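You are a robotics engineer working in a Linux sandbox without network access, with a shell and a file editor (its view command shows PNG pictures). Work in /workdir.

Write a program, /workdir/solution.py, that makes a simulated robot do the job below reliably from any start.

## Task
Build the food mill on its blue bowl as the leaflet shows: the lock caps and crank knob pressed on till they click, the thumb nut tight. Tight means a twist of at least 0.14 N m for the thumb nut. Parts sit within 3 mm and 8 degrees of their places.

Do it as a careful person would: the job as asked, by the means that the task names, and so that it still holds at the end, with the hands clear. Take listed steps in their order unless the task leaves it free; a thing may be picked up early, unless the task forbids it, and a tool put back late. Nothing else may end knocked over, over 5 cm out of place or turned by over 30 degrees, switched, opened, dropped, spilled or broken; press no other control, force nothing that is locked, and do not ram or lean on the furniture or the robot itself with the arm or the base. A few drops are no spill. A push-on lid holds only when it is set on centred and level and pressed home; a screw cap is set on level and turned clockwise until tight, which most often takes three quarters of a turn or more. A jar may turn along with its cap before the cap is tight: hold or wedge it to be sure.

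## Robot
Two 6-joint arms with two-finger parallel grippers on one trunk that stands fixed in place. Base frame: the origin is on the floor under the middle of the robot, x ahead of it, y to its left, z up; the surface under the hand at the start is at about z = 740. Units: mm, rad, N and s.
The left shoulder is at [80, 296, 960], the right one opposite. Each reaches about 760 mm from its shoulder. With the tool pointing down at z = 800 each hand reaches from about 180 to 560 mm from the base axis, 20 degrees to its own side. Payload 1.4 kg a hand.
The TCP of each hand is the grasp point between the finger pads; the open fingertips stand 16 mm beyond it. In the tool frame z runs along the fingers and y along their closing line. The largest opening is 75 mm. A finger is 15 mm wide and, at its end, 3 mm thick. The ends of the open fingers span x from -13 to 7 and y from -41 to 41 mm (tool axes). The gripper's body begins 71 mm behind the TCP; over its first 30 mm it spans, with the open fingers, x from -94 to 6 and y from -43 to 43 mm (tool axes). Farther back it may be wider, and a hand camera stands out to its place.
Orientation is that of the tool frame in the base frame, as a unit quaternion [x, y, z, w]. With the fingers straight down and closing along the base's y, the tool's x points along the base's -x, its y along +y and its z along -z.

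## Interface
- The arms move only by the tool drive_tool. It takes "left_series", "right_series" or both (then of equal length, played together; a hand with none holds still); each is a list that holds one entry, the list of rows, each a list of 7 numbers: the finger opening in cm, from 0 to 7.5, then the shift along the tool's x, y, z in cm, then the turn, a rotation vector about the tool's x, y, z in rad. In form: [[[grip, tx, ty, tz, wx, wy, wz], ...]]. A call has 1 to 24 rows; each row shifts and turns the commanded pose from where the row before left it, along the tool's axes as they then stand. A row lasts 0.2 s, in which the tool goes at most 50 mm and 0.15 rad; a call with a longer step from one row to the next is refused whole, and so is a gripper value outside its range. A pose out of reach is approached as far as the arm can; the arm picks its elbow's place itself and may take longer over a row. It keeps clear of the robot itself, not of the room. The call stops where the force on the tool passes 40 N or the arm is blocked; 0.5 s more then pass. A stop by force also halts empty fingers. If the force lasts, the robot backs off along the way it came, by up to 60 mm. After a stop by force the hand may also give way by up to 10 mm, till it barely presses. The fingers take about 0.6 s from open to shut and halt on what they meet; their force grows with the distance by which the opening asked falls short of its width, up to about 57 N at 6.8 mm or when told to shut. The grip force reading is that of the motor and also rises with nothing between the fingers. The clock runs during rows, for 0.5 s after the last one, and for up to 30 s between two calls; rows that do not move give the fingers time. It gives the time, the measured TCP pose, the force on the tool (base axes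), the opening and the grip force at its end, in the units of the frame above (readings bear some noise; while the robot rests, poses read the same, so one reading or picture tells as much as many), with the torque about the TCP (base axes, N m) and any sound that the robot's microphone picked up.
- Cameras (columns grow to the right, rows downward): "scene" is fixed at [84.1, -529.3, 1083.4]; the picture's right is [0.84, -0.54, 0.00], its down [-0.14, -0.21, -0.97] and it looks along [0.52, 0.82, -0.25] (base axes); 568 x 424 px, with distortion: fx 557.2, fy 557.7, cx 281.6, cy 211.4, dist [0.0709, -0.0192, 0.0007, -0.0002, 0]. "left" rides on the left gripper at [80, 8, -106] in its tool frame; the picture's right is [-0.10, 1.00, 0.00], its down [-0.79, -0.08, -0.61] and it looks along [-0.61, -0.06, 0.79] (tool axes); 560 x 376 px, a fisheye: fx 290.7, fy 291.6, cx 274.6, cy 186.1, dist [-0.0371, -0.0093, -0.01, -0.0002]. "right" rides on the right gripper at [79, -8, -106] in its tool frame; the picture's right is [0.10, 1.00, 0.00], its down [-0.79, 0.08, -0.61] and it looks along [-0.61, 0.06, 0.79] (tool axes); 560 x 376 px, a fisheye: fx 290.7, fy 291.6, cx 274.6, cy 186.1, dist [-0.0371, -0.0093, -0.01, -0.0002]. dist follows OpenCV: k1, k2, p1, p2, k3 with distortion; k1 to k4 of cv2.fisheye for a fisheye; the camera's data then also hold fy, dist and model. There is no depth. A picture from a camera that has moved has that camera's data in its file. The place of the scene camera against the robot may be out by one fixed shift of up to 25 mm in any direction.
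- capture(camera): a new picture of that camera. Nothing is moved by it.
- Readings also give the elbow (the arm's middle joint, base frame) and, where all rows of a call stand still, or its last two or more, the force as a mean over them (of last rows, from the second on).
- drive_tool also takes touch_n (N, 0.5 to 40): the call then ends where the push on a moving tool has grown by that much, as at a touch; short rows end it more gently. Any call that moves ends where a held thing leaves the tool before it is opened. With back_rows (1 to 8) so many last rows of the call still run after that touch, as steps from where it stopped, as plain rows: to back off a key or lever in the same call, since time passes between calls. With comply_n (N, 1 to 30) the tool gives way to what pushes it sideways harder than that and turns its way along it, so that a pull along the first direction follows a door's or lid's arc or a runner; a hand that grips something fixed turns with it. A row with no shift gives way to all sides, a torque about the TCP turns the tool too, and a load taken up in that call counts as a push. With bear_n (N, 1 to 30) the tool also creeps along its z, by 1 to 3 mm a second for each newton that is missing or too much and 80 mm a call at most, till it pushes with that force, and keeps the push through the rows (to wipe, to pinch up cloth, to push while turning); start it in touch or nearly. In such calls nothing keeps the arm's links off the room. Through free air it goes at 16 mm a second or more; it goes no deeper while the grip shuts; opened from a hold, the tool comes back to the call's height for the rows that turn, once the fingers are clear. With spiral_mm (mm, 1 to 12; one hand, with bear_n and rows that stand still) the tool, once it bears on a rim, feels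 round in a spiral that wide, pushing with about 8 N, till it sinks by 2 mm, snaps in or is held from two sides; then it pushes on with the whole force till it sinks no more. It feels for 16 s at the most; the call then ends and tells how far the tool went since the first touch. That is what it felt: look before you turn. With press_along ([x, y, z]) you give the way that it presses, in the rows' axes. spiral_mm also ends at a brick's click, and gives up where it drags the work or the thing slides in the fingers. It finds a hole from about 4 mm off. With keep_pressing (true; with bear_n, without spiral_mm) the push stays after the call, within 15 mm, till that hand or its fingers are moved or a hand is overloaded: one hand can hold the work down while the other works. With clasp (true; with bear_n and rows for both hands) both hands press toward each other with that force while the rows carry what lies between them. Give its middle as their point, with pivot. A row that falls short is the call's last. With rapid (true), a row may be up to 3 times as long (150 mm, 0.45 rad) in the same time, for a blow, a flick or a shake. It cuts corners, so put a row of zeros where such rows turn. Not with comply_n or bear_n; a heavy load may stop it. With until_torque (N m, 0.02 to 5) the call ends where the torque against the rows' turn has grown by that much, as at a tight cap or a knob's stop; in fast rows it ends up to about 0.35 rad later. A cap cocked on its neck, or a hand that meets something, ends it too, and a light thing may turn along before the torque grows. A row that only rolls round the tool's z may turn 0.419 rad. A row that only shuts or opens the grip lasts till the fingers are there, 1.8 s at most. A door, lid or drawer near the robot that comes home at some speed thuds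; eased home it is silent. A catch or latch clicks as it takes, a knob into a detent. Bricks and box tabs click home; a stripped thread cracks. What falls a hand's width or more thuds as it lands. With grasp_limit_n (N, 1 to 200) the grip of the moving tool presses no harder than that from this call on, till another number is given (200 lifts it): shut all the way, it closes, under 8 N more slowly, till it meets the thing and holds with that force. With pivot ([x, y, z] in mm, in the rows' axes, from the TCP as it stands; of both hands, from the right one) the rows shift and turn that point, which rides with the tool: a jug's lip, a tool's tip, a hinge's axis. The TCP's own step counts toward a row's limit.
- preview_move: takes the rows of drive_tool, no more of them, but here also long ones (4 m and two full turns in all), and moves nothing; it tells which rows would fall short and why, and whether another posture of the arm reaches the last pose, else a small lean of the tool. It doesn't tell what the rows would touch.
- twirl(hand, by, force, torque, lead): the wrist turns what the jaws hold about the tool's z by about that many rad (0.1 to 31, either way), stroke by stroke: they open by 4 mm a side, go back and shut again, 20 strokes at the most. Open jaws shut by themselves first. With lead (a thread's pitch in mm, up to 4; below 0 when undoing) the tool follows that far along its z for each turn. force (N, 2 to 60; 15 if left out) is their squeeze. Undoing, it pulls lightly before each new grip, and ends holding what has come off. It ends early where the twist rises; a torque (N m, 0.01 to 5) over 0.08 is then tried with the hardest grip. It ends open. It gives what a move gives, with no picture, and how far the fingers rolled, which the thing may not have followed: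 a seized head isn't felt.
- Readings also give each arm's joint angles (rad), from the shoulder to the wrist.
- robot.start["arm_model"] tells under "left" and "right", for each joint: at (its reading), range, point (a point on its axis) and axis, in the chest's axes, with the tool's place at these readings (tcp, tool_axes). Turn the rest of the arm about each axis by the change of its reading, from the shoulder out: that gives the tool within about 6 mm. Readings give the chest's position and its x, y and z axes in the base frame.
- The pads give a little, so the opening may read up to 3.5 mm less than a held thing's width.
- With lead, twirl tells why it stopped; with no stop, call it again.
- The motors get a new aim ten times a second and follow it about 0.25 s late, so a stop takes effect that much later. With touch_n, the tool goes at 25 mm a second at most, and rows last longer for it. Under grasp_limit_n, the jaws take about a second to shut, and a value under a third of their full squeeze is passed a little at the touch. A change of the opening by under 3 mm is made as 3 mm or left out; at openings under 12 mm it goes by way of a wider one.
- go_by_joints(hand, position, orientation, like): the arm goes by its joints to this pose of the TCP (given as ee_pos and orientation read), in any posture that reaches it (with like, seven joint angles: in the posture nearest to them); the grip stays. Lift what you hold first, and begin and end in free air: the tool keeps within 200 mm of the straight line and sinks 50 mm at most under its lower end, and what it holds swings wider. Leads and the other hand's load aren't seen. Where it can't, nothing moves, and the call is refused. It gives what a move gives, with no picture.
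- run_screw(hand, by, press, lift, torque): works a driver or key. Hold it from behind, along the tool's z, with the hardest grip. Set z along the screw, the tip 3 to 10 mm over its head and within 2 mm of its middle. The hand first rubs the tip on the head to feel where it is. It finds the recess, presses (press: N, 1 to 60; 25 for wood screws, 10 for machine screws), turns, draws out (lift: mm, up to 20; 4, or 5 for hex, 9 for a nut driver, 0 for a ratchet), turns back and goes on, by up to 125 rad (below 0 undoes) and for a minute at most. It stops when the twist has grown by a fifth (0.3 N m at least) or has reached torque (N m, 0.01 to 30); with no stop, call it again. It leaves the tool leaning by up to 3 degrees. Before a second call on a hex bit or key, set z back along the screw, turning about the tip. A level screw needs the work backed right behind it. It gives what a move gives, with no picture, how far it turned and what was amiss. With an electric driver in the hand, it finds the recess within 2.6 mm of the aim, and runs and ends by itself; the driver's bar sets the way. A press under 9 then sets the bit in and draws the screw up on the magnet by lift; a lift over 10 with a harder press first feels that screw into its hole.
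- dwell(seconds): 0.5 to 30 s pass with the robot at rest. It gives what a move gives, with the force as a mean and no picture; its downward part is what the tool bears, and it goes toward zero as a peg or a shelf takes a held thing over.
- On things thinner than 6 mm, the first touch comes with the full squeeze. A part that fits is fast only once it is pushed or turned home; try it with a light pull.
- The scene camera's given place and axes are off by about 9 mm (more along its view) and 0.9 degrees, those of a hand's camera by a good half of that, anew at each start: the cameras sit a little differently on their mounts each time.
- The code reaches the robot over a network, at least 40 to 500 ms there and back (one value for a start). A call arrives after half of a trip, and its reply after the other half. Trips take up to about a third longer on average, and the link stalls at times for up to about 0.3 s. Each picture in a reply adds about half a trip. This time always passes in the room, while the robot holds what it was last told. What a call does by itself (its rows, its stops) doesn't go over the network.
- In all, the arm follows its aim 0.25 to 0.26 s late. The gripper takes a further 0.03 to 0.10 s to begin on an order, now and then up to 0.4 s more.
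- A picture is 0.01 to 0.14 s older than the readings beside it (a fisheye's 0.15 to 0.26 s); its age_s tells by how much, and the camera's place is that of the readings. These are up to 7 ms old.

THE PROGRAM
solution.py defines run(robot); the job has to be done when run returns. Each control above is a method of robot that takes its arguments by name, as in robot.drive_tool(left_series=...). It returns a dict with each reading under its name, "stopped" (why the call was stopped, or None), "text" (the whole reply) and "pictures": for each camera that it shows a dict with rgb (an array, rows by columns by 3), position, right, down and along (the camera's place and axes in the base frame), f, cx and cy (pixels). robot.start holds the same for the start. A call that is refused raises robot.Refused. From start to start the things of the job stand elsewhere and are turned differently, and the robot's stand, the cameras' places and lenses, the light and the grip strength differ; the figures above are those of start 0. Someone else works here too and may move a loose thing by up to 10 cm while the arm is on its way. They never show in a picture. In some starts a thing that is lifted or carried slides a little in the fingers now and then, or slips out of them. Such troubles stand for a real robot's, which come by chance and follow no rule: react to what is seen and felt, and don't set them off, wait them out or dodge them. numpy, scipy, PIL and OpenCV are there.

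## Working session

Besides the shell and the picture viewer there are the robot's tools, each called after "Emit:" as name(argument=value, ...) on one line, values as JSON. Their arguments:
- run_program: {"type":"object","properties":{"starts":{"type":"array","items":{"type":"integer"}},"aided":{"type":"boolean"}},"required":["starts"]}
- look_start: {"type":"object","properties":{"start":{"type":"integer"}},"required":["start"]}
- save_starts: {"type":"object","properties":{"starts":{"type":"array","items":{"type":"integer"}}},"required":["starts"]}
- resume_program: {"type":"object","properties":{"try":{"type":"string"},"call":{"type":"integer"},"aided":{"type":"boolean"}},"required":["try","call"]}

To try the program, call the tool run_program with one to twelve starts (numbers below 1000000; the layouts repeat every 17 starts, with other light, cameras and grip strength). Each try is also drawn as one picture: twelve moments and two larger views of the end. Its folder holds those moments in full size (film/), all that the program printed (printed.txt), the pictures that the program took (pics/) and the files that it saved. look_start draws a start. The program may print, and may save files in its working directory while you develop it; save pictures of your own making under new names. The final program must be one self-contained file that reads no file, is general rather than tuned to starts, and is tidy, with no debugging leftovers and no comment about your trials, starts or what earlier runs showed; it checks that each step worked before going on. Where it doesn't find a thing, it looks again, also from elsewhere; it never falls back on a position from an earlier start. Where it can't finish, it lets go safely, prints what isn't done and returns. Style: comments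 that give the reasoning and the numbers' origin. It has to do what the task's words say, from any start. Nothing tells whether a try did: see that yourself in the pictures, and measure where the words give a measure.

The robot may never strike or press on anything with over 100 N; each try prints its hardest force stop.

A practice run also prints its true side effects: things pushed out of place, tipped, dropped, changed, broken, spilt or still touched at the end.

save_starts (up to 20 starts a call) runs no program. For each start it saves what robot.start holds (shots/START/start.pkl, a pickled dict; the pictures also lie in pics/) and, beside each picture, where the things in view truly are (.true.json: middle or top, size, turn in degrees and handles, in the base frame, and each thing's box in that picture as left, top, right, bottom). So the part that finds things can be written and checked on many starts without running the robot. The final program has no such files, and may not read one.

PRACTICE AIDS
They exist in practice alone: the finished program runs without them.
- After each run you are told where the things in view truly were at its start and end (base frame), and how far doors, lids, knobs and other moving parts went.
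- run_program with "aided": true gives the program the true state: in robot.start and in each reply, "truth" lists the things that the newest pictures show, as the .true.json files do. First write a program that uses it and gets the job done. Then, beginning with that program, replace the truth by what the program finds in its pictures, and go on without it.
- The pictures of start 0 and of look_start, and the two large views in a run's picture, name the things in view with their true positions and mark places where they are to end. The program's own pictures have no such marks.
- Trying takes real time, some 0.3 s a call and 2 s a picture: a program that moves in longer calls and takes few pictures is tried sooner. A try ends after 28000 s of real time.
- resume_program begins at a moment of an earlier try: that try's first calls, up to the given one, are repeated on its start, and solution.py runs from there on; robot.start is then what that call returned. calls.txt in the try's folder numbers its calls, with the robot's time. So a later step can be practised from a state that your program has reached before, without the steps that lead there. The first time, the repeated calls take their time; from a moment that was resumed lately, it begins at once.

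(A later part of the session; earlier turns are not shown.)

```bash
cd /workdir && cat src/g_hand.py src/h_cell.py
```

```text
# ----------------------------------------------------------------------------------------------
# Moving. Poses given to a hand are true poses; it works out the readings that belong to them.
# ----------------------------------------------------------------------------------------------

class Setback(Exception):
    """A step didn't go as planned; the text says what was seen or felt."""


class Reading:
    def __init__(self, read, q, opening):
        self.read, self.q, self.opening = read, q, opening


def camera_pose(picture):
    u, _, vt = np.linalg.svd(np.array([picture['right'], picture['down'], picture['along']]).T)
    return frame(u @ vt, picture['position'])


def aimed(heading, pitch):
    """The tool pointing down, then leaned forward by pitch and turned to the heading. The
    fingers close across the heading, and the camera is behind them."""
    return rot_z(heading) @ rot_y(-pitch) @ np.diag([-1.0, 1.0, -1.0])


class Hand(Tool):
    ROW_MM, ROW_RAD = 36.0, 0.12    # safely under a row's limits of 50 mm and 0.15 rad
    # At rest in free air, friction keeps each joint within about this much of its aim.
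    LAG = np.array([0.3, 0.7, 0.8, 1.0, 0.9, 1.0]) * DEG

    # N m per rad of each joint, measured by pushing on the table.
    STIFFNESS = np.array([220, 450, 300, 25, 20, 15])
    MOUNT = spreads((3.2, 3.2, 6.0), 0.4)       # the camera is off by "a good half" of 9 mm and 0.9 degrees
    SAG = 0.3                       # mm per N that the readings sink while the tool itself bears
    GIRTH = 44.0                    # the links stand out this far from their axes
    STRETCHED = 0.65                # with the elbow straighter than this, the arm shakes
    # The robot drops a command that leads the tool by about 120 mm or 26 degrees.
    LEAD = np.array([100.0, 21 * DEG])

    def __init__(self, cell, side):
        start = cell.robot.start
        super().__init__(cell.belief, Chain(start['arm_model'][side], np.array(start['chest position'])))
        self.cell, self.side = cell, side
        self.load, self.hold, self.held_width = None, None, 0.0
        self.halted, self.bound_for = None, []
        self.take_in(start)
        self.aim, self.grip = self.state.q, self.state.opening
        self.given_mount = inv(self.state.read) @ camera_pose(start['pictures'][side])
        self.camera = Thing(cell.belief, 'camera', None, self.MOUNT, self, self.given_mount)

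    def take_in(self, reply):
        key = self.side + '_'
        if key + 'ee_pos' in reply:
            self.set_reading(frame(quaternion_matrix(reply[key + 'orientation']), reply[key + 'ee_pos']),
                             np.array(reply[key + 'joint angles'])[JOINTS], reply[key + 'opening'])
            self.force = np.array(reply.get(key + 'mean force', reply[key + 'wrist_force']))
            self.torque = np.array(reply[key + 'torque'])

    def set_reading(self, read, near, opening):
        q = self.chain.solve(read, near)
        self.state = Reading(read, near if q is None else q, opening)
        self.carry_slack(self.state.q)

    def heading_to(self, point):
        return math.atan2(point[1] - self.chain.foot[1], point[0] - self.chain.foot[0])

    def reach(self, T, near=None, margin=1.0):
        """Joint readings for the pose, if they keep the joints off their limits, the elbow bent
        and the arm off the wall. Plans ask for the whole margin, so that corrections have some left."""
        q = self.joints_for(T, near)
        if self.chain.room(q) < 3 * DEG * margin or q[2] < self.STRETCHED + 0.2 * margin:
            return None
        return q if self.chain.forward(q)[1][2:, 1].max() < self.cell.wall - self.GIRTH - 8 * margin else None

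    def divide(self, q0, q1):
        """Postures from q0 (left out) to q1 that lie at most a row apart."""
        n = 1
        while True:
            path = [q0 + (q1 - q0) * (i / n) for i in range(n + 1)]
            poses = [self.chain.pose(q) for q in path]
            steps = np.array([twist_of(inv(a) @ b) for a, b in zip(poses, poses[1:])])
            longest = max(norm(steps[:, :3]).max() / self.ROW_MM, norm(steps[:, 3:]).max() / self.ROW_RAD)
            if longest <= 1:
                return path[1:]
            n = max(n + 1, math.ceil(n * longest))

    def series(self, path):
        grip = float(np.clip(self.grip, 0, 75)) / 10
        poses = [self.chain.pose(q) for q in [self.aim, *path]]
        return {self.side + '_series': [[[grip] + (twist_of(inv(a) @ b) * (0.1, 0.1, 0.1, 1, 1, 1)).round(6).tolist()
                                         for a, b in zip(poses, poses[1:])]]}

    def allowed(self, path):
        """Whether the robot finds the path clear of its own stand and other arm."""
        some = path[::-math.ceil(len(path) / 24)][::-1]
        return 'every row' in self.cell.call('preview_move', **self.series(some))['text']

    def drive(self, path, wait=0, **options):
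        """Moves the aim through the postures, then stands for 'wait' rows, in which the
        joints creep closer to it. A stop leaves the aim where the arm is."""
        path = list(path)
        path = [q for a, b in zip([self.aim] + path, path) for q in self.divide(a, b)]
        path += [path[-1] if path else self.aim] * wait
        for chunk in np.array_split(np.array(path), math.ceil(len(path) / 24)):
            reply = self.cell.call('drive_tool', **self.series(chunk), **options)
            self.aim = chunk[-1]
            self.halted = reply['stopped'] or ', '.join(s for s in ('out of reach', 'leant on') if s in reply['text'])
            if self.halted:
                self.aim = self.state.q
                break

    def follow(self, path, wait=2):
        """A move through free air, which nothing should stop."""
        self.drive(path, wait)
        if self.halted:
            raise Setback(f'the {self.side} arm was stopped: {self.halted}')
        if wait > 1:
            self.aim = self.state.q + np.clip(self.aim - self.state.q, -self.LAG, self.LAG)

    def straight(self, T, step=FREE):
        """Postures along the straight line to T, the last one at T."""
        q = self.state.q
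        T0 = self.pose_for(q)
        turn, way = turn_of(T0[:3, :3].T @ T[:3, :3]), T[:3, 3] - T0[:3, 3]
        n = max(1, math.ceil(max(norm(way) / step, norm(turn) / (0.8 * self.ROW_RAD))))
        path = []
        for i in range(1, n + 1):
            q = self.reach(frame(T0[:3, :3] @ rot(turn * i / n), T0[:3, 3] + way * i / n), q, 0.1)
            if q is None:
                raise Setback(f'a pose is out of the {self.side} arm\'s reach')
            path.append(q)
        return path

    def arc(self, pose_at, a0, a1, step=6 * DEG):
        """Postures for the poses that a function gives from one angle (left out) to another."""
        q, path = self.state.q, []
        for a in np.linspace(a0, a1, 1 + max(1, math.ceil(abs(a1 - a0) / step)))[1:]:
            q = self.reach(pose_at(a), q, 0.1)
            if q is None:
                raise Setback(f'a turn is out of the {self.side} arm\'s reach')
            path.append(q)
        return path

    def keeping_lag(self, path):
        """The aims for a short path: joints that go on keep their lead, so nothing jumps."""
        return [q + self.aim - self.state.q for q in path]

    def line(self, T, step=20.0, wait=2):
        self.follow(self.keeping_lag(self.straight(T, step)), wait)

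    def miss(self, T, point=(0, 0, 0)):
        """How far a point of the tool's frame is from where the pose T would have it."""
        return apply(T, point) - apply(self.pose, point)

    def settle(self, T, point=(0, 0, 0), within=0.7, tries=5):
        """Corrects for friction until the point is there. A joint that breaks loose overshoots,
        so only part of the error is asked for each time."""
        for _ in range(tries):
            miss = self.miss(T, point)
            askew = norm(turn_of(T[:3, :3] @ self.pose[:3, :3].T))
            if norm(miss[:2]) < within and abs(miss[2]) < 1.5 * within and askew < 1.0 * DEG:
                return True
            # The wrist's joints stick the most, so they are left alone while they are near enough.
            step = self.straight(T if askew > 1.0 * DEG else shift(*miss) @ self.pose)[-1] - self.state.q
            if abs(step[0]) > 0.03 * DEG:
                step[0] += np.sign(step[0]) * max(0, self.PLAY[0] + np.sign(step[0]) * self.errors[24])
            self.follow([self.aim + 0.7 * step])
        return False

    def pushing(self, q, force, point=(0, 0, 10)):
        """The aim with which the soft joints, held at q, exert a force at a point of the tool."""
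        T, points, axes = self.chain.forward(q)
        lead = (np.cross((apply(T, point) - points) / 1000, force) * axes).sum(1) / self.STIFFNESS
        sizes = norm(twist_of(inv(T) @ self.chain.pose(q + lead)).reshape(2, 3))
        return q + lead / max(1.0, *sizes / self.LEAD)

    def set_grip(self, opening, **options):
        """Works the fingers, and lets them come to rest."""
        self.grip = opening
        self.drive([], 1, **options)
        self.drive([], 1)

    def emptied(self):
        return self.state.opening < 0.5 * self.held_width

    def photograph(self):
        """A picture is older than its readings, so it counts only if the arm has stood still."""
        for _ in range(3):
            before = self.state.read
            picture = self.cell.call('capture', camera=self.side)['pictures'][self.side]
            # The camera's place is given with more digits than the tool's.
            self.set_reading(camera_pose(picture) @ inv(self.given_mount), self.state.q, self.state.opening)
            if norm(self.state.read[:3, 3] - before[:3, 3]) < 0.4:
                break
        return View(picture, self, {hand: hand.state for hand in self.cell.hands})


# ----------------------------------------------------------------------------------------------
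# The work cell: both hands, the parts, and what must be kept clear of.
# ----------------------------------------------------------------------------------------------

PARTS = ['bowl', 'hopper', 'disc', 'rotor', 'spring', 'collar', 'bridge', 'cap', 'cap', 'crank', 'nut', 'knob']
NEAREST_WALL = 365.0                # until it is seen: the left shoulder itself needs this much room
BERTH = 32.0                        # room wanted under way: at full speed the soft arm strays by 25 mm


class Cell:
    def __init__(self, robot):
        self.robot, self.belief = robot, Belief()
        self.left, self.right = self.hands = Hand(self, 'left'), Hand(self, 'right')
        self.parts = [Thing(self.belief, name, SHAPES[name]) for name in PARTS]
        self.clutter = []           # (shape, pose) of other things on the table
        self.front, self.wall = 200.0, NEAREST_WALL       # the table's near and left edges
        self.clicked = False        # whether the part being put on has been heard to click

    def call(self, control, **arguments):
        try:
            reply = getattr(self.robot, control)(**arguments)
        except self.robot.Refused as refusal:
            raise Setback(f'the robot refused a call: {refusal}') from refusal
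        for hand in self.hands:
            hand.take_in(reply)
        self.clicked |= any(sound in str(reply.get('heard')) for sound in ('snap', 'click'))
        return reply

    def other(self, hand):
        return self.right if hand is self.left else self.left

    def part(self, name):
        return next(p for p in self.parts if p.name == name)

    def on_table(self, X, margin):
        wall = self.wall if self.wall > NEAREST_WALL else FREE
        return (X[..., 0] > self.front + margin) & (X[..., 1] < wall - margin)

    # ---- measuring

    def screens(self, view, but=()):
        """All shapes that may hide something, in the camera's frame."""
        into = inv(view.hand.camera.pose_at(view.states))
        found = [(p.shape, into @ p.pose_at(view.states)) for p in self.parts if p.known and p not in but]
        for hand, state in view.states.items():
            T = into @ hand.pose_at(view.states)
            found += gripper_shapes(T, state.opening) + [(BODY, T)] * (hand is not view.hand)
        return found

    def take_fit(self, view, node, fit):
        self.belief.update(view.hand.camera, node, *fit.evidence(), view.states)

    def overlay(self, view, part):
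        """The part's edges where the view should show them."""
        pose = inv(view.hand.camera.pose_at(view.states)) @ part.pose_at(view.states)
        return Fit(view, part.shape, pose, self.screens(view, [part]))

    def fit(self, view, node, shape, screens, doubt=0.0):
        pose, G = self.belief.between(view.hand.camera, node, view.states)
        fit = Fit(view, shape, pose, screens)
        return fit.refine(G @ self.belief.P @ G.T + fit.floor() + doubt ** 2 * np.diag([1, 1, 1, 0, 0, 0]))

    def measure_fingers(self, view):
        fit = self.fit(view, view.hand, FingerOutline(view.states[view.hand].opening), [])
        if fit.match > 0.6:
            self.take_fit(view, view.hand, fit)
        return fit

    def measure(self, view, things, least=0.45, doubt=0.0):
        """Fits the things in turn and takes in the good fits; gives all the fits. With 'doubt',
        one that fits badly is sought that many mm farther off."""
        for hand, state in view.states.items():
            hand.carry_slack(state.q)
        fits = {}
        for thing in things:
            screens = self.screens(view, [thing])
            fit = self.fit(view, thing, thing.shape, screens)
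            if doubt and fit.match < 0.6 and fit.seen > 0.3 and thing is not view.hand.load:
                wider = self.fit(view, thing, thing.shape, screens, doubt)
                if wider.match > max(0.6, fit.match + 0.12):
                    fit = wider
                    self.admit_surprise(view.hand, thing, doubt)
            fit.good = fit.match > least and fit.seen > 0.12 and len(fit.X) > 15
            if fit.good:
                self.take_fit(view, thing, fit)
            fits[thing] = fit
        return fits

    def admit_surprise(self, hand, thing, mm):
        """The thing is farther off than the estimate allows: it has moved, or the arm is misjudged."""
        self.belief.P[hand.slots[18:21], hand.slots[18:21]] += (mm / 2) ** 2
        while isinstance(thing.parent, Thing):
            thing = thing.parent
        if thing.parent is None:
            self.belief.loosen(thing, spreads((mm, mm, 0), 0), shift(*thing.middle))

    def calibrate(self, views):
        """Fits the parts on the table in all the views once more, and starts the estimate over."""
        def prior():
            deviation, P = np.zeros(len(self.belief.P)), np.zeros_like(self.belief.P)
            for hand in self.hands:
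                slots = np.concatenate([hand.slots, hand.camera.slots])
                deviation[slots] = np.concatenate([hand.errors, twist_of(inv(hand.given_mount) @ hand.camera.local)])
                P[np.ix_(slots, slots)] = block_diag(hand.prior, np.diag(hand.MOUNT ** 2))
            for part in self.parts:
                A = adjoint(inv(part.pose) @ shift(*part.middle)) * spreads((30, 30, 0.15), (0.1, 0.1, 8))
                P[np.ix_(part.slots, part.slots)] = A @ A.T
            return deviation, P

        pictures = []
        for view in views:
            fits = {p: self.fit(view, p, p.shape, self.screens(view, [p]), 2.0) for p in self.parts if p.known}
            fits = {p: fit for p, fit in fits.items() if fit.match > 0.65 and fit.seen > 0.5 and fit.scale < 1.8}
            fingers = self.fit(view, view.hand, FingerOutline(view.states[view.hand].opening), [])
            if fingers.match > 0.6:
                fits[view.hand] = fingers
            pictures.append((view.hand, view.states, [(node, *fit.evidence()) for node, fit in fits.items()]))
        for hand in self.hands:
            hand.nudge(-hand.errors * (np.arange(26) >= 18))
        self.belief.start_over(prior, pictures)

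    def look(self, hand, things=()):
        """Takes a picture and measures the things. The large parts nearby that stand still go
        first: they tell where the camera is."""
        view = hand.photograph()
        eye = hand.camera.pose
        marks = [p for p in self.parts if p.known and p not in things and p.shape.radius > 30
                 and (p.parent is None or isinstance(p.parent, Thing) and p.name in ('hopper', 'bridge'))
                 and norm(p.middle - eye[:3, 3]) < 400 and angle_between(p.middle - eye[:3, 3], eye[:3, 2]) < 55 * DEG]
        view.fits = self.measure(view, marks, 0.55, 4.0)
        view.fits.update(self.measure(view, things, 0.45, 4.0))
        return view

    # ---- keeping clear

    def obstacles(self, but, hand=None):
        """Shapes in the way, with the inverse of their poses; for a hand, the other one too,
        where it is and where it is bound for."""
        found = [(p.shape, p.pose) for p in self.parts if p.known and p is not but]
        return [(shape, inv(pose)) for shape, pose in found + self.clutter] + (self.other_hand(hand) if hand else [])

    def other_hand(self, hand):
        other = self.other(hand)
        return [(shape, inv(pose)) for T in [other.pose] + other.bound_for
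                for shape, pose in gripper_shapes(T, other.state.opening) + [(BODY, T)]]

    def clearance(self, T, wrist, opening, obstacles, load=None, enough=25.0, table=True):
        """Least distance from the room of a gripper at T, with its wrist's balls and the points
        'load' in its frame."""
        cloud = gripper_cloud(opening) if load is None else np.vstack([gripper_cloud(opening), load])
        least = enough
        for points, radius in [(cloud, 0.0)] + HAND_BALLS + wrist:
            X = apply(T, points)
            least = min(least, self.wall - X[:, 1].max() - radius)
            if table or radius:
                least = min(least, X[:, 2].min() - TABLE - radius)
            centre = X.mean(0)
            size = norm(X - centre).max() + radius
            for shape, into in obstacles:
                if norm(apply(into, centre) - shape.middle) < size + shape.radius + least:
                    least = min(least, shape.clearance(apply(into, X), least + radius) - radius)
        return least

    def load_points(self, hand):
        return None if hand.load is None else apply(hand.load.local, hand.load.shape.cloud)

    def way(self, hand, T, grip=None):
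        """Rows to T: directly by the joints if that is clear, else over the lowest clear height.
        They are shorter, so slower, where there is little room. Gives the least share of the
        wanted room that they leave, and the rows."""
        goal = hand.reach(T, margin=0.5)
        if goal is None:
            raise Setback(f'a pose is out of the {hand.side} arm\'s reach')
        obstacles, load = self.obstacles(hand.load, hand), self.load_points(hand)
        opening = max(hand.state.opening, grip or 0)

        def room(q):
            P = hand.pose_for(q)
            return P[:3, 3], self.clearance(P, hand.chain.wrist(q), opening, obstacles, load, 60.0)

        ends, best = [room(hand.state.q), room(goal)], (-FREE, None)
        for height in (0, *range(790, 1001, 30)):
            stations = self.stations(hand, hand.state.q, goal, height)
            share, gap, path = 1.0, ends[0][1], []
            for a, b in zip(stations, stations[1:]):
                rows, t = len(hand.divide(a, b)), 0.0
                while t < 1 and share > best[0]:
                    t = min(1.0, t + max(gap / 60, 0.3) / rows)
                    path.append(a + (b - a) * t)
                    at, gap = room(path[-1])
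                    # Near the ends, the ends' own room must do.
                    wanted = min([BERTH] + [end - 2 + 0.2 * norm(at - place) for place, end in ends])
                    share = min(share, 1 + (gap - wanted) / (max(wanted, 0) + 6))
            if share > best[0] and hand.allowed(path):
                best = share, path
                if share >= 1:
                    break
        return best

    def travel(self, hand, T, grip=None, wait=2):
        self.take(hand, *self.way(hand, T, grip), grip, wait)

    def take(self, hand, share, path, grip, wait=2):
        if share < 0.3:
            raise Setback(f'no clear way for the {hand.side} arm')
        if grip is not None and hand.load is None:
            hand.grip = grip
        hand.follow(path, wait)

    def stations(self, hand, q0, q1, height):
        """Postures for a way that keeps over that height: up, across and down. A long move by
        the joints sags in between, so it is propped up on the way."""
        ends = [self.above(hand, q, height) for q in (q0, q1)]
        n = 1 + int(norm(ends[1] - ends[0]) / 0.6)
        between = [self.above(hand, ends[0] + (ends[1] - ends[0]) * i / n, height) for i in range(1, n)]
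        found = [q0]
        for q in [ends[0], *between, ends[1], q1]:
            found += [q] * (q is not found[-1])
        return found

    def above(self, hand, q, height):
        """The posture lifted to that height and off the wall; drawn in and leaned forward as far
        as reach asks."""
        T = hand.pose_for(q)
        if T[2, 3] < height - 5:
            T = raised(T, height - T[2, 3])
            T[1, 3] -= BERTH - self.clearance(T, hand.chain.wrist(q), 75, [], self.load_points(hand), BERTH, False)
            inward = unit((hand.chain.foot - T[:3, 3]) * (1, 1, 0))
            for back, lean in ((0, 0), (25, 0), (0, 10), (50, 10), (0, 25), (80, 25), (120, 40)):
                lifted = hand.reach(frame(rot(cross(UP, inward) * lean * DEG) @ T[:3, :3], T[:3, 3] + inward * back), q)
                if lifted is not None:
                    return lifted
        return q

    def park(self, hand):
        """High up and out of the other arm's way; the left one is kept from the wall."""
        point = (330, 290, 930) if hand is self.left else (310, -410, 930)
        T = frame(aimed(hand.heading_to(point), 10 * DEG), point)
        if norm(hand.miss(T)) > 30:
            self.travel(hand, T, wait=0)

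    def hand_for(self, point, divide=-20):
        """The hand on the point's side of a y, with the other one out of its way."""
        hand = self.left if point[1] > divide else self.right
        self.park(self.other(hand))
        return hand

    def viewpoints(self, hand, point, distance, pitch, heading, grip):
        """Poses that bring the point into the free part of the picture, 22 degrees off the
        tool's z; first those with the tool nearest to the pitch and heading."""
        obstacles, load = self.obstacles(hand.load, hand), self.load_points(hand)
        options = itertools.product((0, 8, -8, 16, 24, 32, 40, 50), (0, 15, -15, 30, -30, 45, -45), (0, 40, 80))
        for lean, aside, farther in sorted(options, key=lambda o: abs(o[0]) + 0.8 * abs(o[1]) + 0.4 * o[2]):
            R = aimed(heading + aside * DEG, pitch + lean * DEG)
            sight = R @ rot_y(-22 * DEG) @ UP
            T = frame(R, point - (distance + farther) * sight - R @ hand.camera.local[:3, 3])
            q = hand.reach(T)
            if q is not None and self.clearance(T, hand.chain.wrist(q), grip, obstacles, load) > 24 and hand.allowed([q]):
                yield T

    def go_see(self, hand, point, distance, pitch, aside=0.0, grip=75):
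        best = -FREE, None
        for T in itertools.islice(self.viewpoints(hand, point, distance, pitch, hand.heading_to(point) + aside, grip), 6):
            best = max(best, self.way(hand, T, grip), key=lambda way: way[0])
            if best[0] > 0.6:
                break
        self.take(hand, *best, grip)
```

```bash
cd /workdir && cat src/i_find.py
```

```text
# ----------------------------------------------------------------------------------------------
# Finding things. Colour, mapped onto the table, suggests where a part may be; its edges decide.
# ----------------------------------------------------------------------------------------------

# Each part's colour against the table's, so that neither light nor camera matters: bounds on the
# logarithms of brightness, of red over green, and of yellow over blue.
GREY = ((-0.8, 2), (-0.2, 0.02), (-0.35, -0.055))
GOLD = ((-1.5, 2), (-0.05, 0.34), (0.3, 1.5))
ANY = (-9, 9)
TINTS = {'bowl': (ANY, (-0.8, -0.2), (-1.2, -0.35)), 'bridge': (ANY, (0.42, 1.4), (0, 0.8)),
         'hopper': GREY, 'disc': GREY, 'crank': GREY, 'rotor': GREY, 'nut': GOLD, 'collar': GOLD,
         'knob': ((-2, -0.15), (0.07, 0.38), (0.04, 0.4)), 'cap': ((-3, -0.8), (-0.3, 0.08), (-0.35, 0.1)),
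         'spring': ((-1.3, -0.25), (-0.3, 0.04), (-0.35, -0.035)),
         'table': ((-0.65, 0.4), (-0.055, 0.055), (-0.06, 0.1)), 'shade': ((-3, -0.15), ANY, ANY)}
SOFTNESS = np.array([0.06, 0.012, 0.015], np.float32)
# The wall's place isn't known at first, so the overview keeps the left arm inside its shoulder.
OVERVIEW = [(340, 280), (560, 280), (560, 110), (340, 110), (340, -170), (580, -150), (560, 30), (340, 30)]
MAP_STEP = 2.5
MAP_X, MAP_Y = np.arange(190, 800, MAP_STEP), np.arange(-380, 640, MAP_STEP)


def map_points(z, every=1):
    x, y = np.meshgrid(MAP_X[::every], MAP_Y[::every], indexing='ij')
    return np.stack([x, y, np.full(x.shape, TABLE + z)], -1).astype(np.float32)


def draw(mask, shape, to_pixels):
    for solid in shape.solids:
        cv2.fillConvexPoly(mask, cv2.convexHull(np.round(to_pixels(solid.hull_points())).astype(np.int32)), 1)
    return mask


def grown(mask, by):
    return cv2.dilate(mask, cv2.getStructuringElement(cv2.MORPH_ELLIPSE, (2 * by + 1, 2 * by + 1)))


def tint_of(light):
    red, green, blue = np.moveaxis(np.log(light + 0.003) / 2, -1, 0)
    return np.stack([(red + green + blue) / 3, red - green, (red + green) / 2 - blue], -1)


def likeness_to(name, tints):
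    low, high = np.array(TINTS[name], np.float32).T
    return 0.5 + 0.5 * np.tanh((np.minimum(tints - low, high - tints) / SOFTNESS).min(2) / 2)


def surely_there(part, fit):
    """Whether a close look confirms a part. Moved along its length, the bridge would still fit by
    its long sides; the disc's holes and the spring's coils blur their edges."""
    least = {'bridge': 0.75, 'disc': 0.5, 'spring': 0.5}.get(part.name, 0.6)
    return fit.good and (part.parent is not None or fit.match > least)


def open_turns(name, rest):
    """The turns, in degrees, between which the footprint's colour can't decide."""
    if slanted(rest) and name in ('nut', 'collar', 'cap', 'spring'):
        return range(0, 360 if name == 'nut' else 180, 30)
    return (0, 180) if name == 'crank' else (0,)


class Clutter:
    """Whatever else stands on the table, as a grid of distances."""

    def __init__(self, occupied, step):
        self.step, self.gaps = step, ndimage.distance_transform_edt(~occupied) * step - step / 2
        self.corner = np.array([MAP_X[0], MAP_Y[0], TABLE + step / 2])
        self.middle, self.radius = self.corner, FREE

    def clearance(self, X, enough):
        return min(enough, ndimage.map_coordinates(self.gaps, ((X - self.corner) / self.step).T, order=1, cval=enough).min())


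class Finder:
    def __init__(self, cell):
        self.cell, self.belief = cell, cell.belief
        self.table_tints = {}

    # ---- maps of the table

    def open_pixels(self, view):
        """1 where a pixel shows neither a gripper nor a part that is accounted for."""
        mask = np.zeros(view.rgb.shape[:2], np.uint8)
        for shape, pose in self.cell.screens(view):
            if apply(pose, shape.points)[:, 2].min() > 0:
                draw(mask, shape, lambda X: view.pixel(apply(pose, X)))
        return 1 - grown(mask, 4).astype(np.float32)

    def maps(self, views, names, grids, in_shade=False):
        """For each grid of points: how much they look like each of the names, as a mean over the
        views in which near ones count more; and how well the points were seen (0 to 1)."""
        totals = [0] * len(grids)
        for view in views:
            tints = self.tints(view, in_shade)
            layers = np.dstack([likeness_to(name, tints) for name in names] + [np.ones_like(tints[..., 0])])
            layers *= self.open_pixels(view)[..., None]
            for i, X in enumerate(grids):
                x = apply(inv(view.hand.camera.pose_at(view.states)), X)
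                uv = view.pixel(x)
                totals[i] += view.sample(layers, uv) * (view.inside(uv) * np.minimum(300 / norm(x), 1) ** 4)[..., None]
        return [(t[..., :-1] / np.maximum(t[..., -1:], 1e-6), np.minimum(t[..., -1] / 0.15, 1)) for t in totals]

    def table_tint(self, views):
        """The usual colour in a stretch that is table wherever the robot stands."""
        X = map_points(0, 4)
        X = X[(np.abs(X[..., 0] - 480) < 140) & (np.abs(X[..., 1] - 100) < 280)]
        samples = []
        for view in views:
            uv = view.pixel(apply(inv(view.hand.camera.pose_at(view.states)), X))
            u, v = uv[view.inside(uv)].astype(int).T
            samples.append(tint_of(view.light[v, u])[self.open_pixels(view)[v, u] > 0])
        return np.median(np.vstack(samples), 0)

    def tints(self, view, in_shade):
        """The picture's colours against those of the bare table around each pixel. Shade tinges
        the table so that a grey part may pass for it; 'in_shade' goes by what prevails there."""
        if in_shade not in view.tints:
            tints, usual = tint_of(view.light) - self.table_tints[view.hand], 0
            if in_shade:
                scale = np.array([50, 300, 300])
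                usual = (cv2.medianBlur(np.clip(128 + tints * scale, 0, 255).astype(np.uint8), 51) - 128.0) / scale
                usual *= usual[..., :1] < -0.2
            bare = self.open_pixels(view) * np.exp(-0.5 * (((tints - usual) / (0.7, 0.03, 0.035)) ** 2).sum(2))
            layers = np.dstack([tints * bare[..., None], bare]).astype(np.float32)
            local = cv2.GaussianBlur(layers, (0, 0), 14) + 0.03 * layers.mean((0, 1)) + (0, 0, 0, 1e-6)
            view.tints[in_shade] = (tints - local[..., :3] / local[..., 3:]).astype(np.float32)
        return view.tints[in_shade]

    def measure_table(self, views):
        """Finds the table's near edge, where its colour ends, and its left edge: a dark gap
        right in front of the wall."""
        (likeness, seen), = self.maps(views, ('table', 'shade'), [map_points(0)])
        middle = np.abs(MAP_Y - 100) < 200
        bare = (likeness[..., 0] * seen)[:, middle].sum(1) / (seen[:, middle].sum(1) + 1)
        self.cell.front = MAP_X[(bare < 0.5) & (MAP_X < 400)].max(initial=MAP_X[0]) + MAP_STEP
        rows = (MAP_X > self.cell.front + 10) & (MAP_X < 620)
        shade = (likeness[..., 1] * seen)[rows].sum(0) / (seen[rows].sum(0) + 10)
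        line = np.convolve(shade, [1 / 4] * 4 + [-1 / 4] * 4, 'same') * (MAP_Y > NEAREST_WALL) * (MAP_Y < 625)
        if line.max() > 0.25:
            self.cell.wall = MAP_Y[line.argmax()]

    def map_clutter(self, views):
        """Marks as taken the space that no view sees through to the table, up to 60 mm high."""
        grids = [map_points(z, 2) for z in np.arange(2.5, 60, 5)]
        maps = self.maps(views, ['table'], grids)
        taken = np.stack([(likeness[..., 0] < 0.12) & (seen > 0.9) for likeness, seen in maps], -1)
        taken = np.logical_and.accumulate(taken, -1) & self.cell.on_table(grids[0], 10)[..., None]
        taken = ndimage.binary_opening(taken, np.ones((3, 3, 1)))
        for part in self.cell.parts:
            if part.known:      # its shadow is no obstacle
                taken[norm(grids[0] - part.middle * (1, 1, 0) - TABLE * UP) < min(part.shape.spread + 14, 75)] = False
        self.cell.clutter = [(Clutter(np.pad(taken, ((0, 0), (0, 0), (0, 6))), 2 * MAP_STEP), np.eye(4))]

    # ---- parts

    def suggestions(self, name, rest, views, around, reach, in_shade):
        """Poses at which the part's footprint has its colour, with bare table around it."""
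        shape = SHAPES[name]
        points = apply(rest, shape.points)
        widest = points[norm(points[:, :2]) > 0.9 * norm(points[:, :2]).max(), 2].max()
        X = map_points(widest)
        (likeness, seen), = self.maps(views, (name, 'table'), [X], in_shade)
        layers = np.dstack([likeness * seen[..., None], seen]).astype(np.float32)
        half = int(norm(points[:, :2]).max() / MAP_STEP) + 6
        oblong = slanted(rest) or name in ('bridge', 'crank')
        yaws = np.arange(0, math.pi, min(20 * DEG, 8 / shape.radius)) if oblong else [0.0]
        scores, ranks = [], []
        for yaw in yaws:
            T = frame(rot_z(yaw)) @ rest
            inside = draw(np.zeros((2 * half + 1,) * 2, np.uint8), shape, lambda P: apply(T, P)[:, 1::-1] / MAP_STEP + half)
            ring = grown(inside, 5) - grown(inside, 2)
            a, b = (cv2.filter2D(layers, -1, (k / k.sum()).astype(np.float32)) for k in (inside, ring))
            scores.append(a[..., 0] / np.maximum(a[..., 2], 0.6) * (b[..., 1] + 0.05) / (b[..., 2] + 0.1))
            # The edge of something larger, such as the leaflet, has the colour around it too.
            ranks.append(scores[-1] * (scores[-1] > 0.2) * (1 - b[..., 0] / (b[..., 2] + 0.1)) ** 2)
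        rank = np.max(ranks, 0) * (norm(X[..., :2] - around) < reach) * self.cell.on_table(X, -8)
        found, least = [], max(0.08, 0.4 * rank.max())
        while len(found) < 5 and rank.max() > least:
            i = np.unravel_index(rank.argmax(), rank.shape)
            k = np.argmax([r[i] for r in ranks])
            found.append((scores[k][i], frame(rot_z(yaws[k]), (*X[i][:2], TABLE)) @ rest))
            rank[norm(X - X[i]) < shape.spread + 12] = 0
        return found

    def lay(self, part, pose, mm, degrees):
        """Takes the part to rest on the table about there."""
        self.belief.put(part, None, pose, np.full(6, 1e-3))
        self.belief.loosen(part, spreads((mm, mm, 0.15), (0.1, 0.1, degrees)), shift(*apply(pose, part.shape.middle)))

    def plain_views(self, part, views):
        """The views that show most of the part, best first."""
        fits = [(self.cell.overlay(view, part), view) for view in views]
        return [view for fit, view in sorted(fits, key=lambda f: -f[0].seen ** 2 / f[0].scale)
                if fit.seen > 0.55 and fit.scale < 1.7]

    def likely_turns(self, part, views, period, step):
        """The turns about its z with which the part's edges lie best on the views', best first."""
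        turns = np.arange(0, period, step)
        scores = np.zeros(len(turns))
        for view in views:
            pose, screens = self.belief.between(view.hand.camera, part, view.states)[0], self.cell.screens(view, [part])
            for i, turn in enumerate(turns):
                fit = Fit(view, part.shape, pose @ frame(rot_z(turn)), screens)
                if len(fit.X) > 10:
                    uv, normals, _ = fit.project()
                    scores[i] += view.edge_score(uv, normals)
        peaks = np.flatnonzero((scores >= np.roll(scores, 1)) & (scores >= np.roll(scores, -1)))
        return turns[peaks[np.argsort(-scores[peaks])]]

    def find_turn(self, part, views, along, period=2 * math.pi):
        """Finds how far a part has turned about the mill's axis, together with 'along'; gives
        whether the views show that. A turn that hides much of it would fit by its middle alone."""
        before, best = self.belief.snapshot(), (0.62, None)
        plain = 0.4 if any(p.parent is part for p in self.cell.parts) else 0.7
        for turn in self.likely_turns(part, views, period, 4 * DEG)[:5]:
            self.belief.spin(along, wrap(turn, period))
            self.belief.loosen(along, spreads(0, (0, 0, 8)))
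            fits = [self.cell.measure(view, [part])[part] for view in views]
            matches = [fit.match for fit in fits if fit.seen > plain]
            if matches and np.mean(matches) > best[0]:
                best = np.mean(matches), self.belief.snapshot()
            self.belief.restore(before)
        self.belief.restore(best[1] or before)
        return best[1] is not None

    def judge(self, part, pose, views):
        """Takes the part to be at the pose, and gives how well its edges then agree with the views."""
        before = self.belief.snapshot()
        self.lay(part, pose, 3 + 0.06 * part.shape.radius, 8)
        views = self.plain_views(part, views)[:3]
        if part.name in ('hopper', 'rotor') and views:
            # Their colour shows only the middle; the ears and blades then tell the turn.
            for view in views:
                self.cell.measure(view, [part])
            pose = part.pose @ frame(rot_z(self.likely_turns(part, views, math.pi, 6 * DEG)[0]))
            self.belief.restore(before)
            self.lay(part, pose, 3, 8)
        matches = [self.cell.measure(view, [part])[part].match for view in views]
        return (sum(matches) + 0.25) / (len(matches) + 0.5)

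    def find(self, part, views, around=(0, 0), reach=FREE, anyhow=False, shades=(False, True)):
        """Looks for the part in the views, resting as usual or anyhow; gives whether it was found."""
        part.known = False
        # Edges and colour must agree; more so for a cap, which has the spring's outline.
        before, best = self.belief.snapshot(), (1.25 if part.name == 'cap' else 1.0, None)
        for in_shade in shades:
            for rest in rests(part.name)[:None if anyhow else 1]:
                for colour, pose in self.suggestions(part.name, rest, views, around, reach, in_shade):
                    middle = apply(pose, part.shape.middle)
                    for turn in open_turns(part.name, rest):
                        match = self.judge(part, turning(middle, turn * DEG) @ pose, views)
                        if match > 0.66 and match + colour > best[0]:
                            best = match + colour, self.belief.snapshot()
                        self.belief.restore(before)
            if best[1]:
                self.belief.restore(best[1])
                break
        return part.known

    def find_all(self, views):
        """Looks for each missing part, the plainest first: they calibrate the views for the rest."""
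        for shades in ((False,), (False, True)):
            for name in ('bowl', 'bridge', 'disc', 'hopper', 'rotor', 'nut', 'collar', 'knob', 'crank', 'cap', 'spring'):
                if name == 'hopper':
                    self.measure_table(views)
                for part in self.cell.parts:
                    if part.name == name and not part.known:
                        self.find(part, views, shades=shades)

    # ---- going to look

    def sweep(self, points, distance=310):
        """Pictures of the table about the points, each taken by the nearer arm."""
        cell, views = self.cell, []
        for x, y in points:
            hand = cell.hand_for((x, y), 70)
            try:
                # Two openings in turn show where the camera sits on the gripper.
                cell.go_see(hand, np.array([x, y, TABLE]), distance, (10 if x > 450 else -5) * DEG,
                            grip=40 if hand.grip > 60 else 75)
            except Setback:
                continue
            views.append(hand.photograph())
            cell.measure_fingers(views[-1])
        return views

    def outskirts(self):
        y = max(self.cell.wall - 100, 300)
        return [(350, y), (500, y), (640, 330), (660, 100), (680, -120), (420, -260)]

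    def survey(self):
        """Finds the table's edges, the parts, and what else stands about."""
        views = self.sweep(OVERVIEW)
        for hand in self.cell.hands:
            self.table_tints[hand] = self.table_tint([view for view in views if view.hand is hand])
        self.find_all(views)
        for points in (self.outskirts()[:2], self.outskirts()[2:]):
            if not all(part.known for part in self.cell.parts):
                views += self.sweep(points)
                self.find_all(views)
        self.cell.calibrate(views)
        self.map_clutter(views)
        # Nothing is carried about while a part may stand unseen in the way.
        for part in self.cell.parts:
            if not part.known:
                self.search(part)

    def inspect(self, part, views):
        """Adds close pictures from two sides to the views, which tell how a small part rests."""
        hand, point = self.cell.hand_for(part.middle), part.middle
        for aside in (35, -35):
            self.cell.go_see(hand, point, 190, 12 * DEG, aside * DEG)
            views.append(self.cell.look(hand))
        return self.find(part, views[-2:], point[:2], 30, True)

    def search(self, part):
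        """Looks for a part that isn't where it was: nearby first, then all over the table."""
        x, y = part.middle[:2]
        rounds = [([(x, y), (x + 60, y + 50), (x - 50, y - 50)], 270, 200)] * part.known
        views = []
        for points, distance, reach in rounds + [(OVERVIEW, 310, FREE), (self.outskirts(), 310, FREE)]:
            views += self.sweep(points, distance)
            if views and self.find(part, views, (x, y), reach, True) and (part.name not in RESTS or self.inspect(part, views)):
                part.astray = False
                return
        raise Setback(f'the {part.name} is nowhere to be seen')

    def confirm(self, hand, part):
        """Looks at a loose part and its neighbours from close by; gives whether it is still there."""
        cell = self.cell
        cell.go_see(hand, part.middle, 230, 15 * DEG)
        near = [p for p in cell.parts if p.known and p.parent is None and p is not part and norm(p.middle - part.middle) < 170]
        self.belief.loosen(part, spreads((1.5, 1.5, 0), (0, 0, 2)), shift(*part.middle))
        view = cell.look(hand, sorted(near, key=lambda p: -p.shape.radius) + [part])
        for thing in near:
            fit = view.fits[thing]
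            if fit.seen > 0.7 and fit.match < 0.35 and not any(p.parent is thing for p in cell.parts):
                before = self.belief.snapshot()
                if not self.find(thing, [view], thing.middle[:2], 130):
                    self.belief.restore(before)
        there = surely_there(part, view.fits[part])
        if there and part.name in ('hopper', 'rotor') and part.parent is None:
            self.find_turn(part, [view], part, math.pi)
        return there

    def orient(self, hand, part):
        """Tells which end of a cap or the knob has the bore: from the front it shows as a dark spot."""
        aside = wrap(math.atan2(part.pose[1, 2], part.pose[0, 2]) - hand.heading_to(part.middle), math.pi)
        for share in (0.7, 1.0, 0.4):
            self.cell.go_see(hand, part.middle, 210, 25 * DEG, share * aside * slanted(part.pose))
            view = self.cell.look(hand, [part])
            T = view.fits[part].pose
            eye, height = inv(T)[:3, 3], part.shape.height
            end = height * (eye[2] > height / 2)
            if view.fits[part].good and abs(unit(eye - end * UP)[2]) > 0.42:
                core, face = (view.sample(view.light, view.pixel(apply(T, np.vstack(
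                    [sample_circle(0, 0, end, r, 1)[0] for r in radii])))[None]).mean() for radii in ((1, 2.2), (6.3, 7.3)))
                # A bore gives up to 0.12 of the face's light, a closed end 0.35 or more.
                if (core < 0.2 * face) != (end == 0):
                    self.lay(part, part.pose @ frame(rot_x(math.pi), height * UP), 1.5, 3)
                    self.cell.measure(view, [part])
                return
        raise Setback(f'the ends of the {part.name} can\'t be told apart')
```

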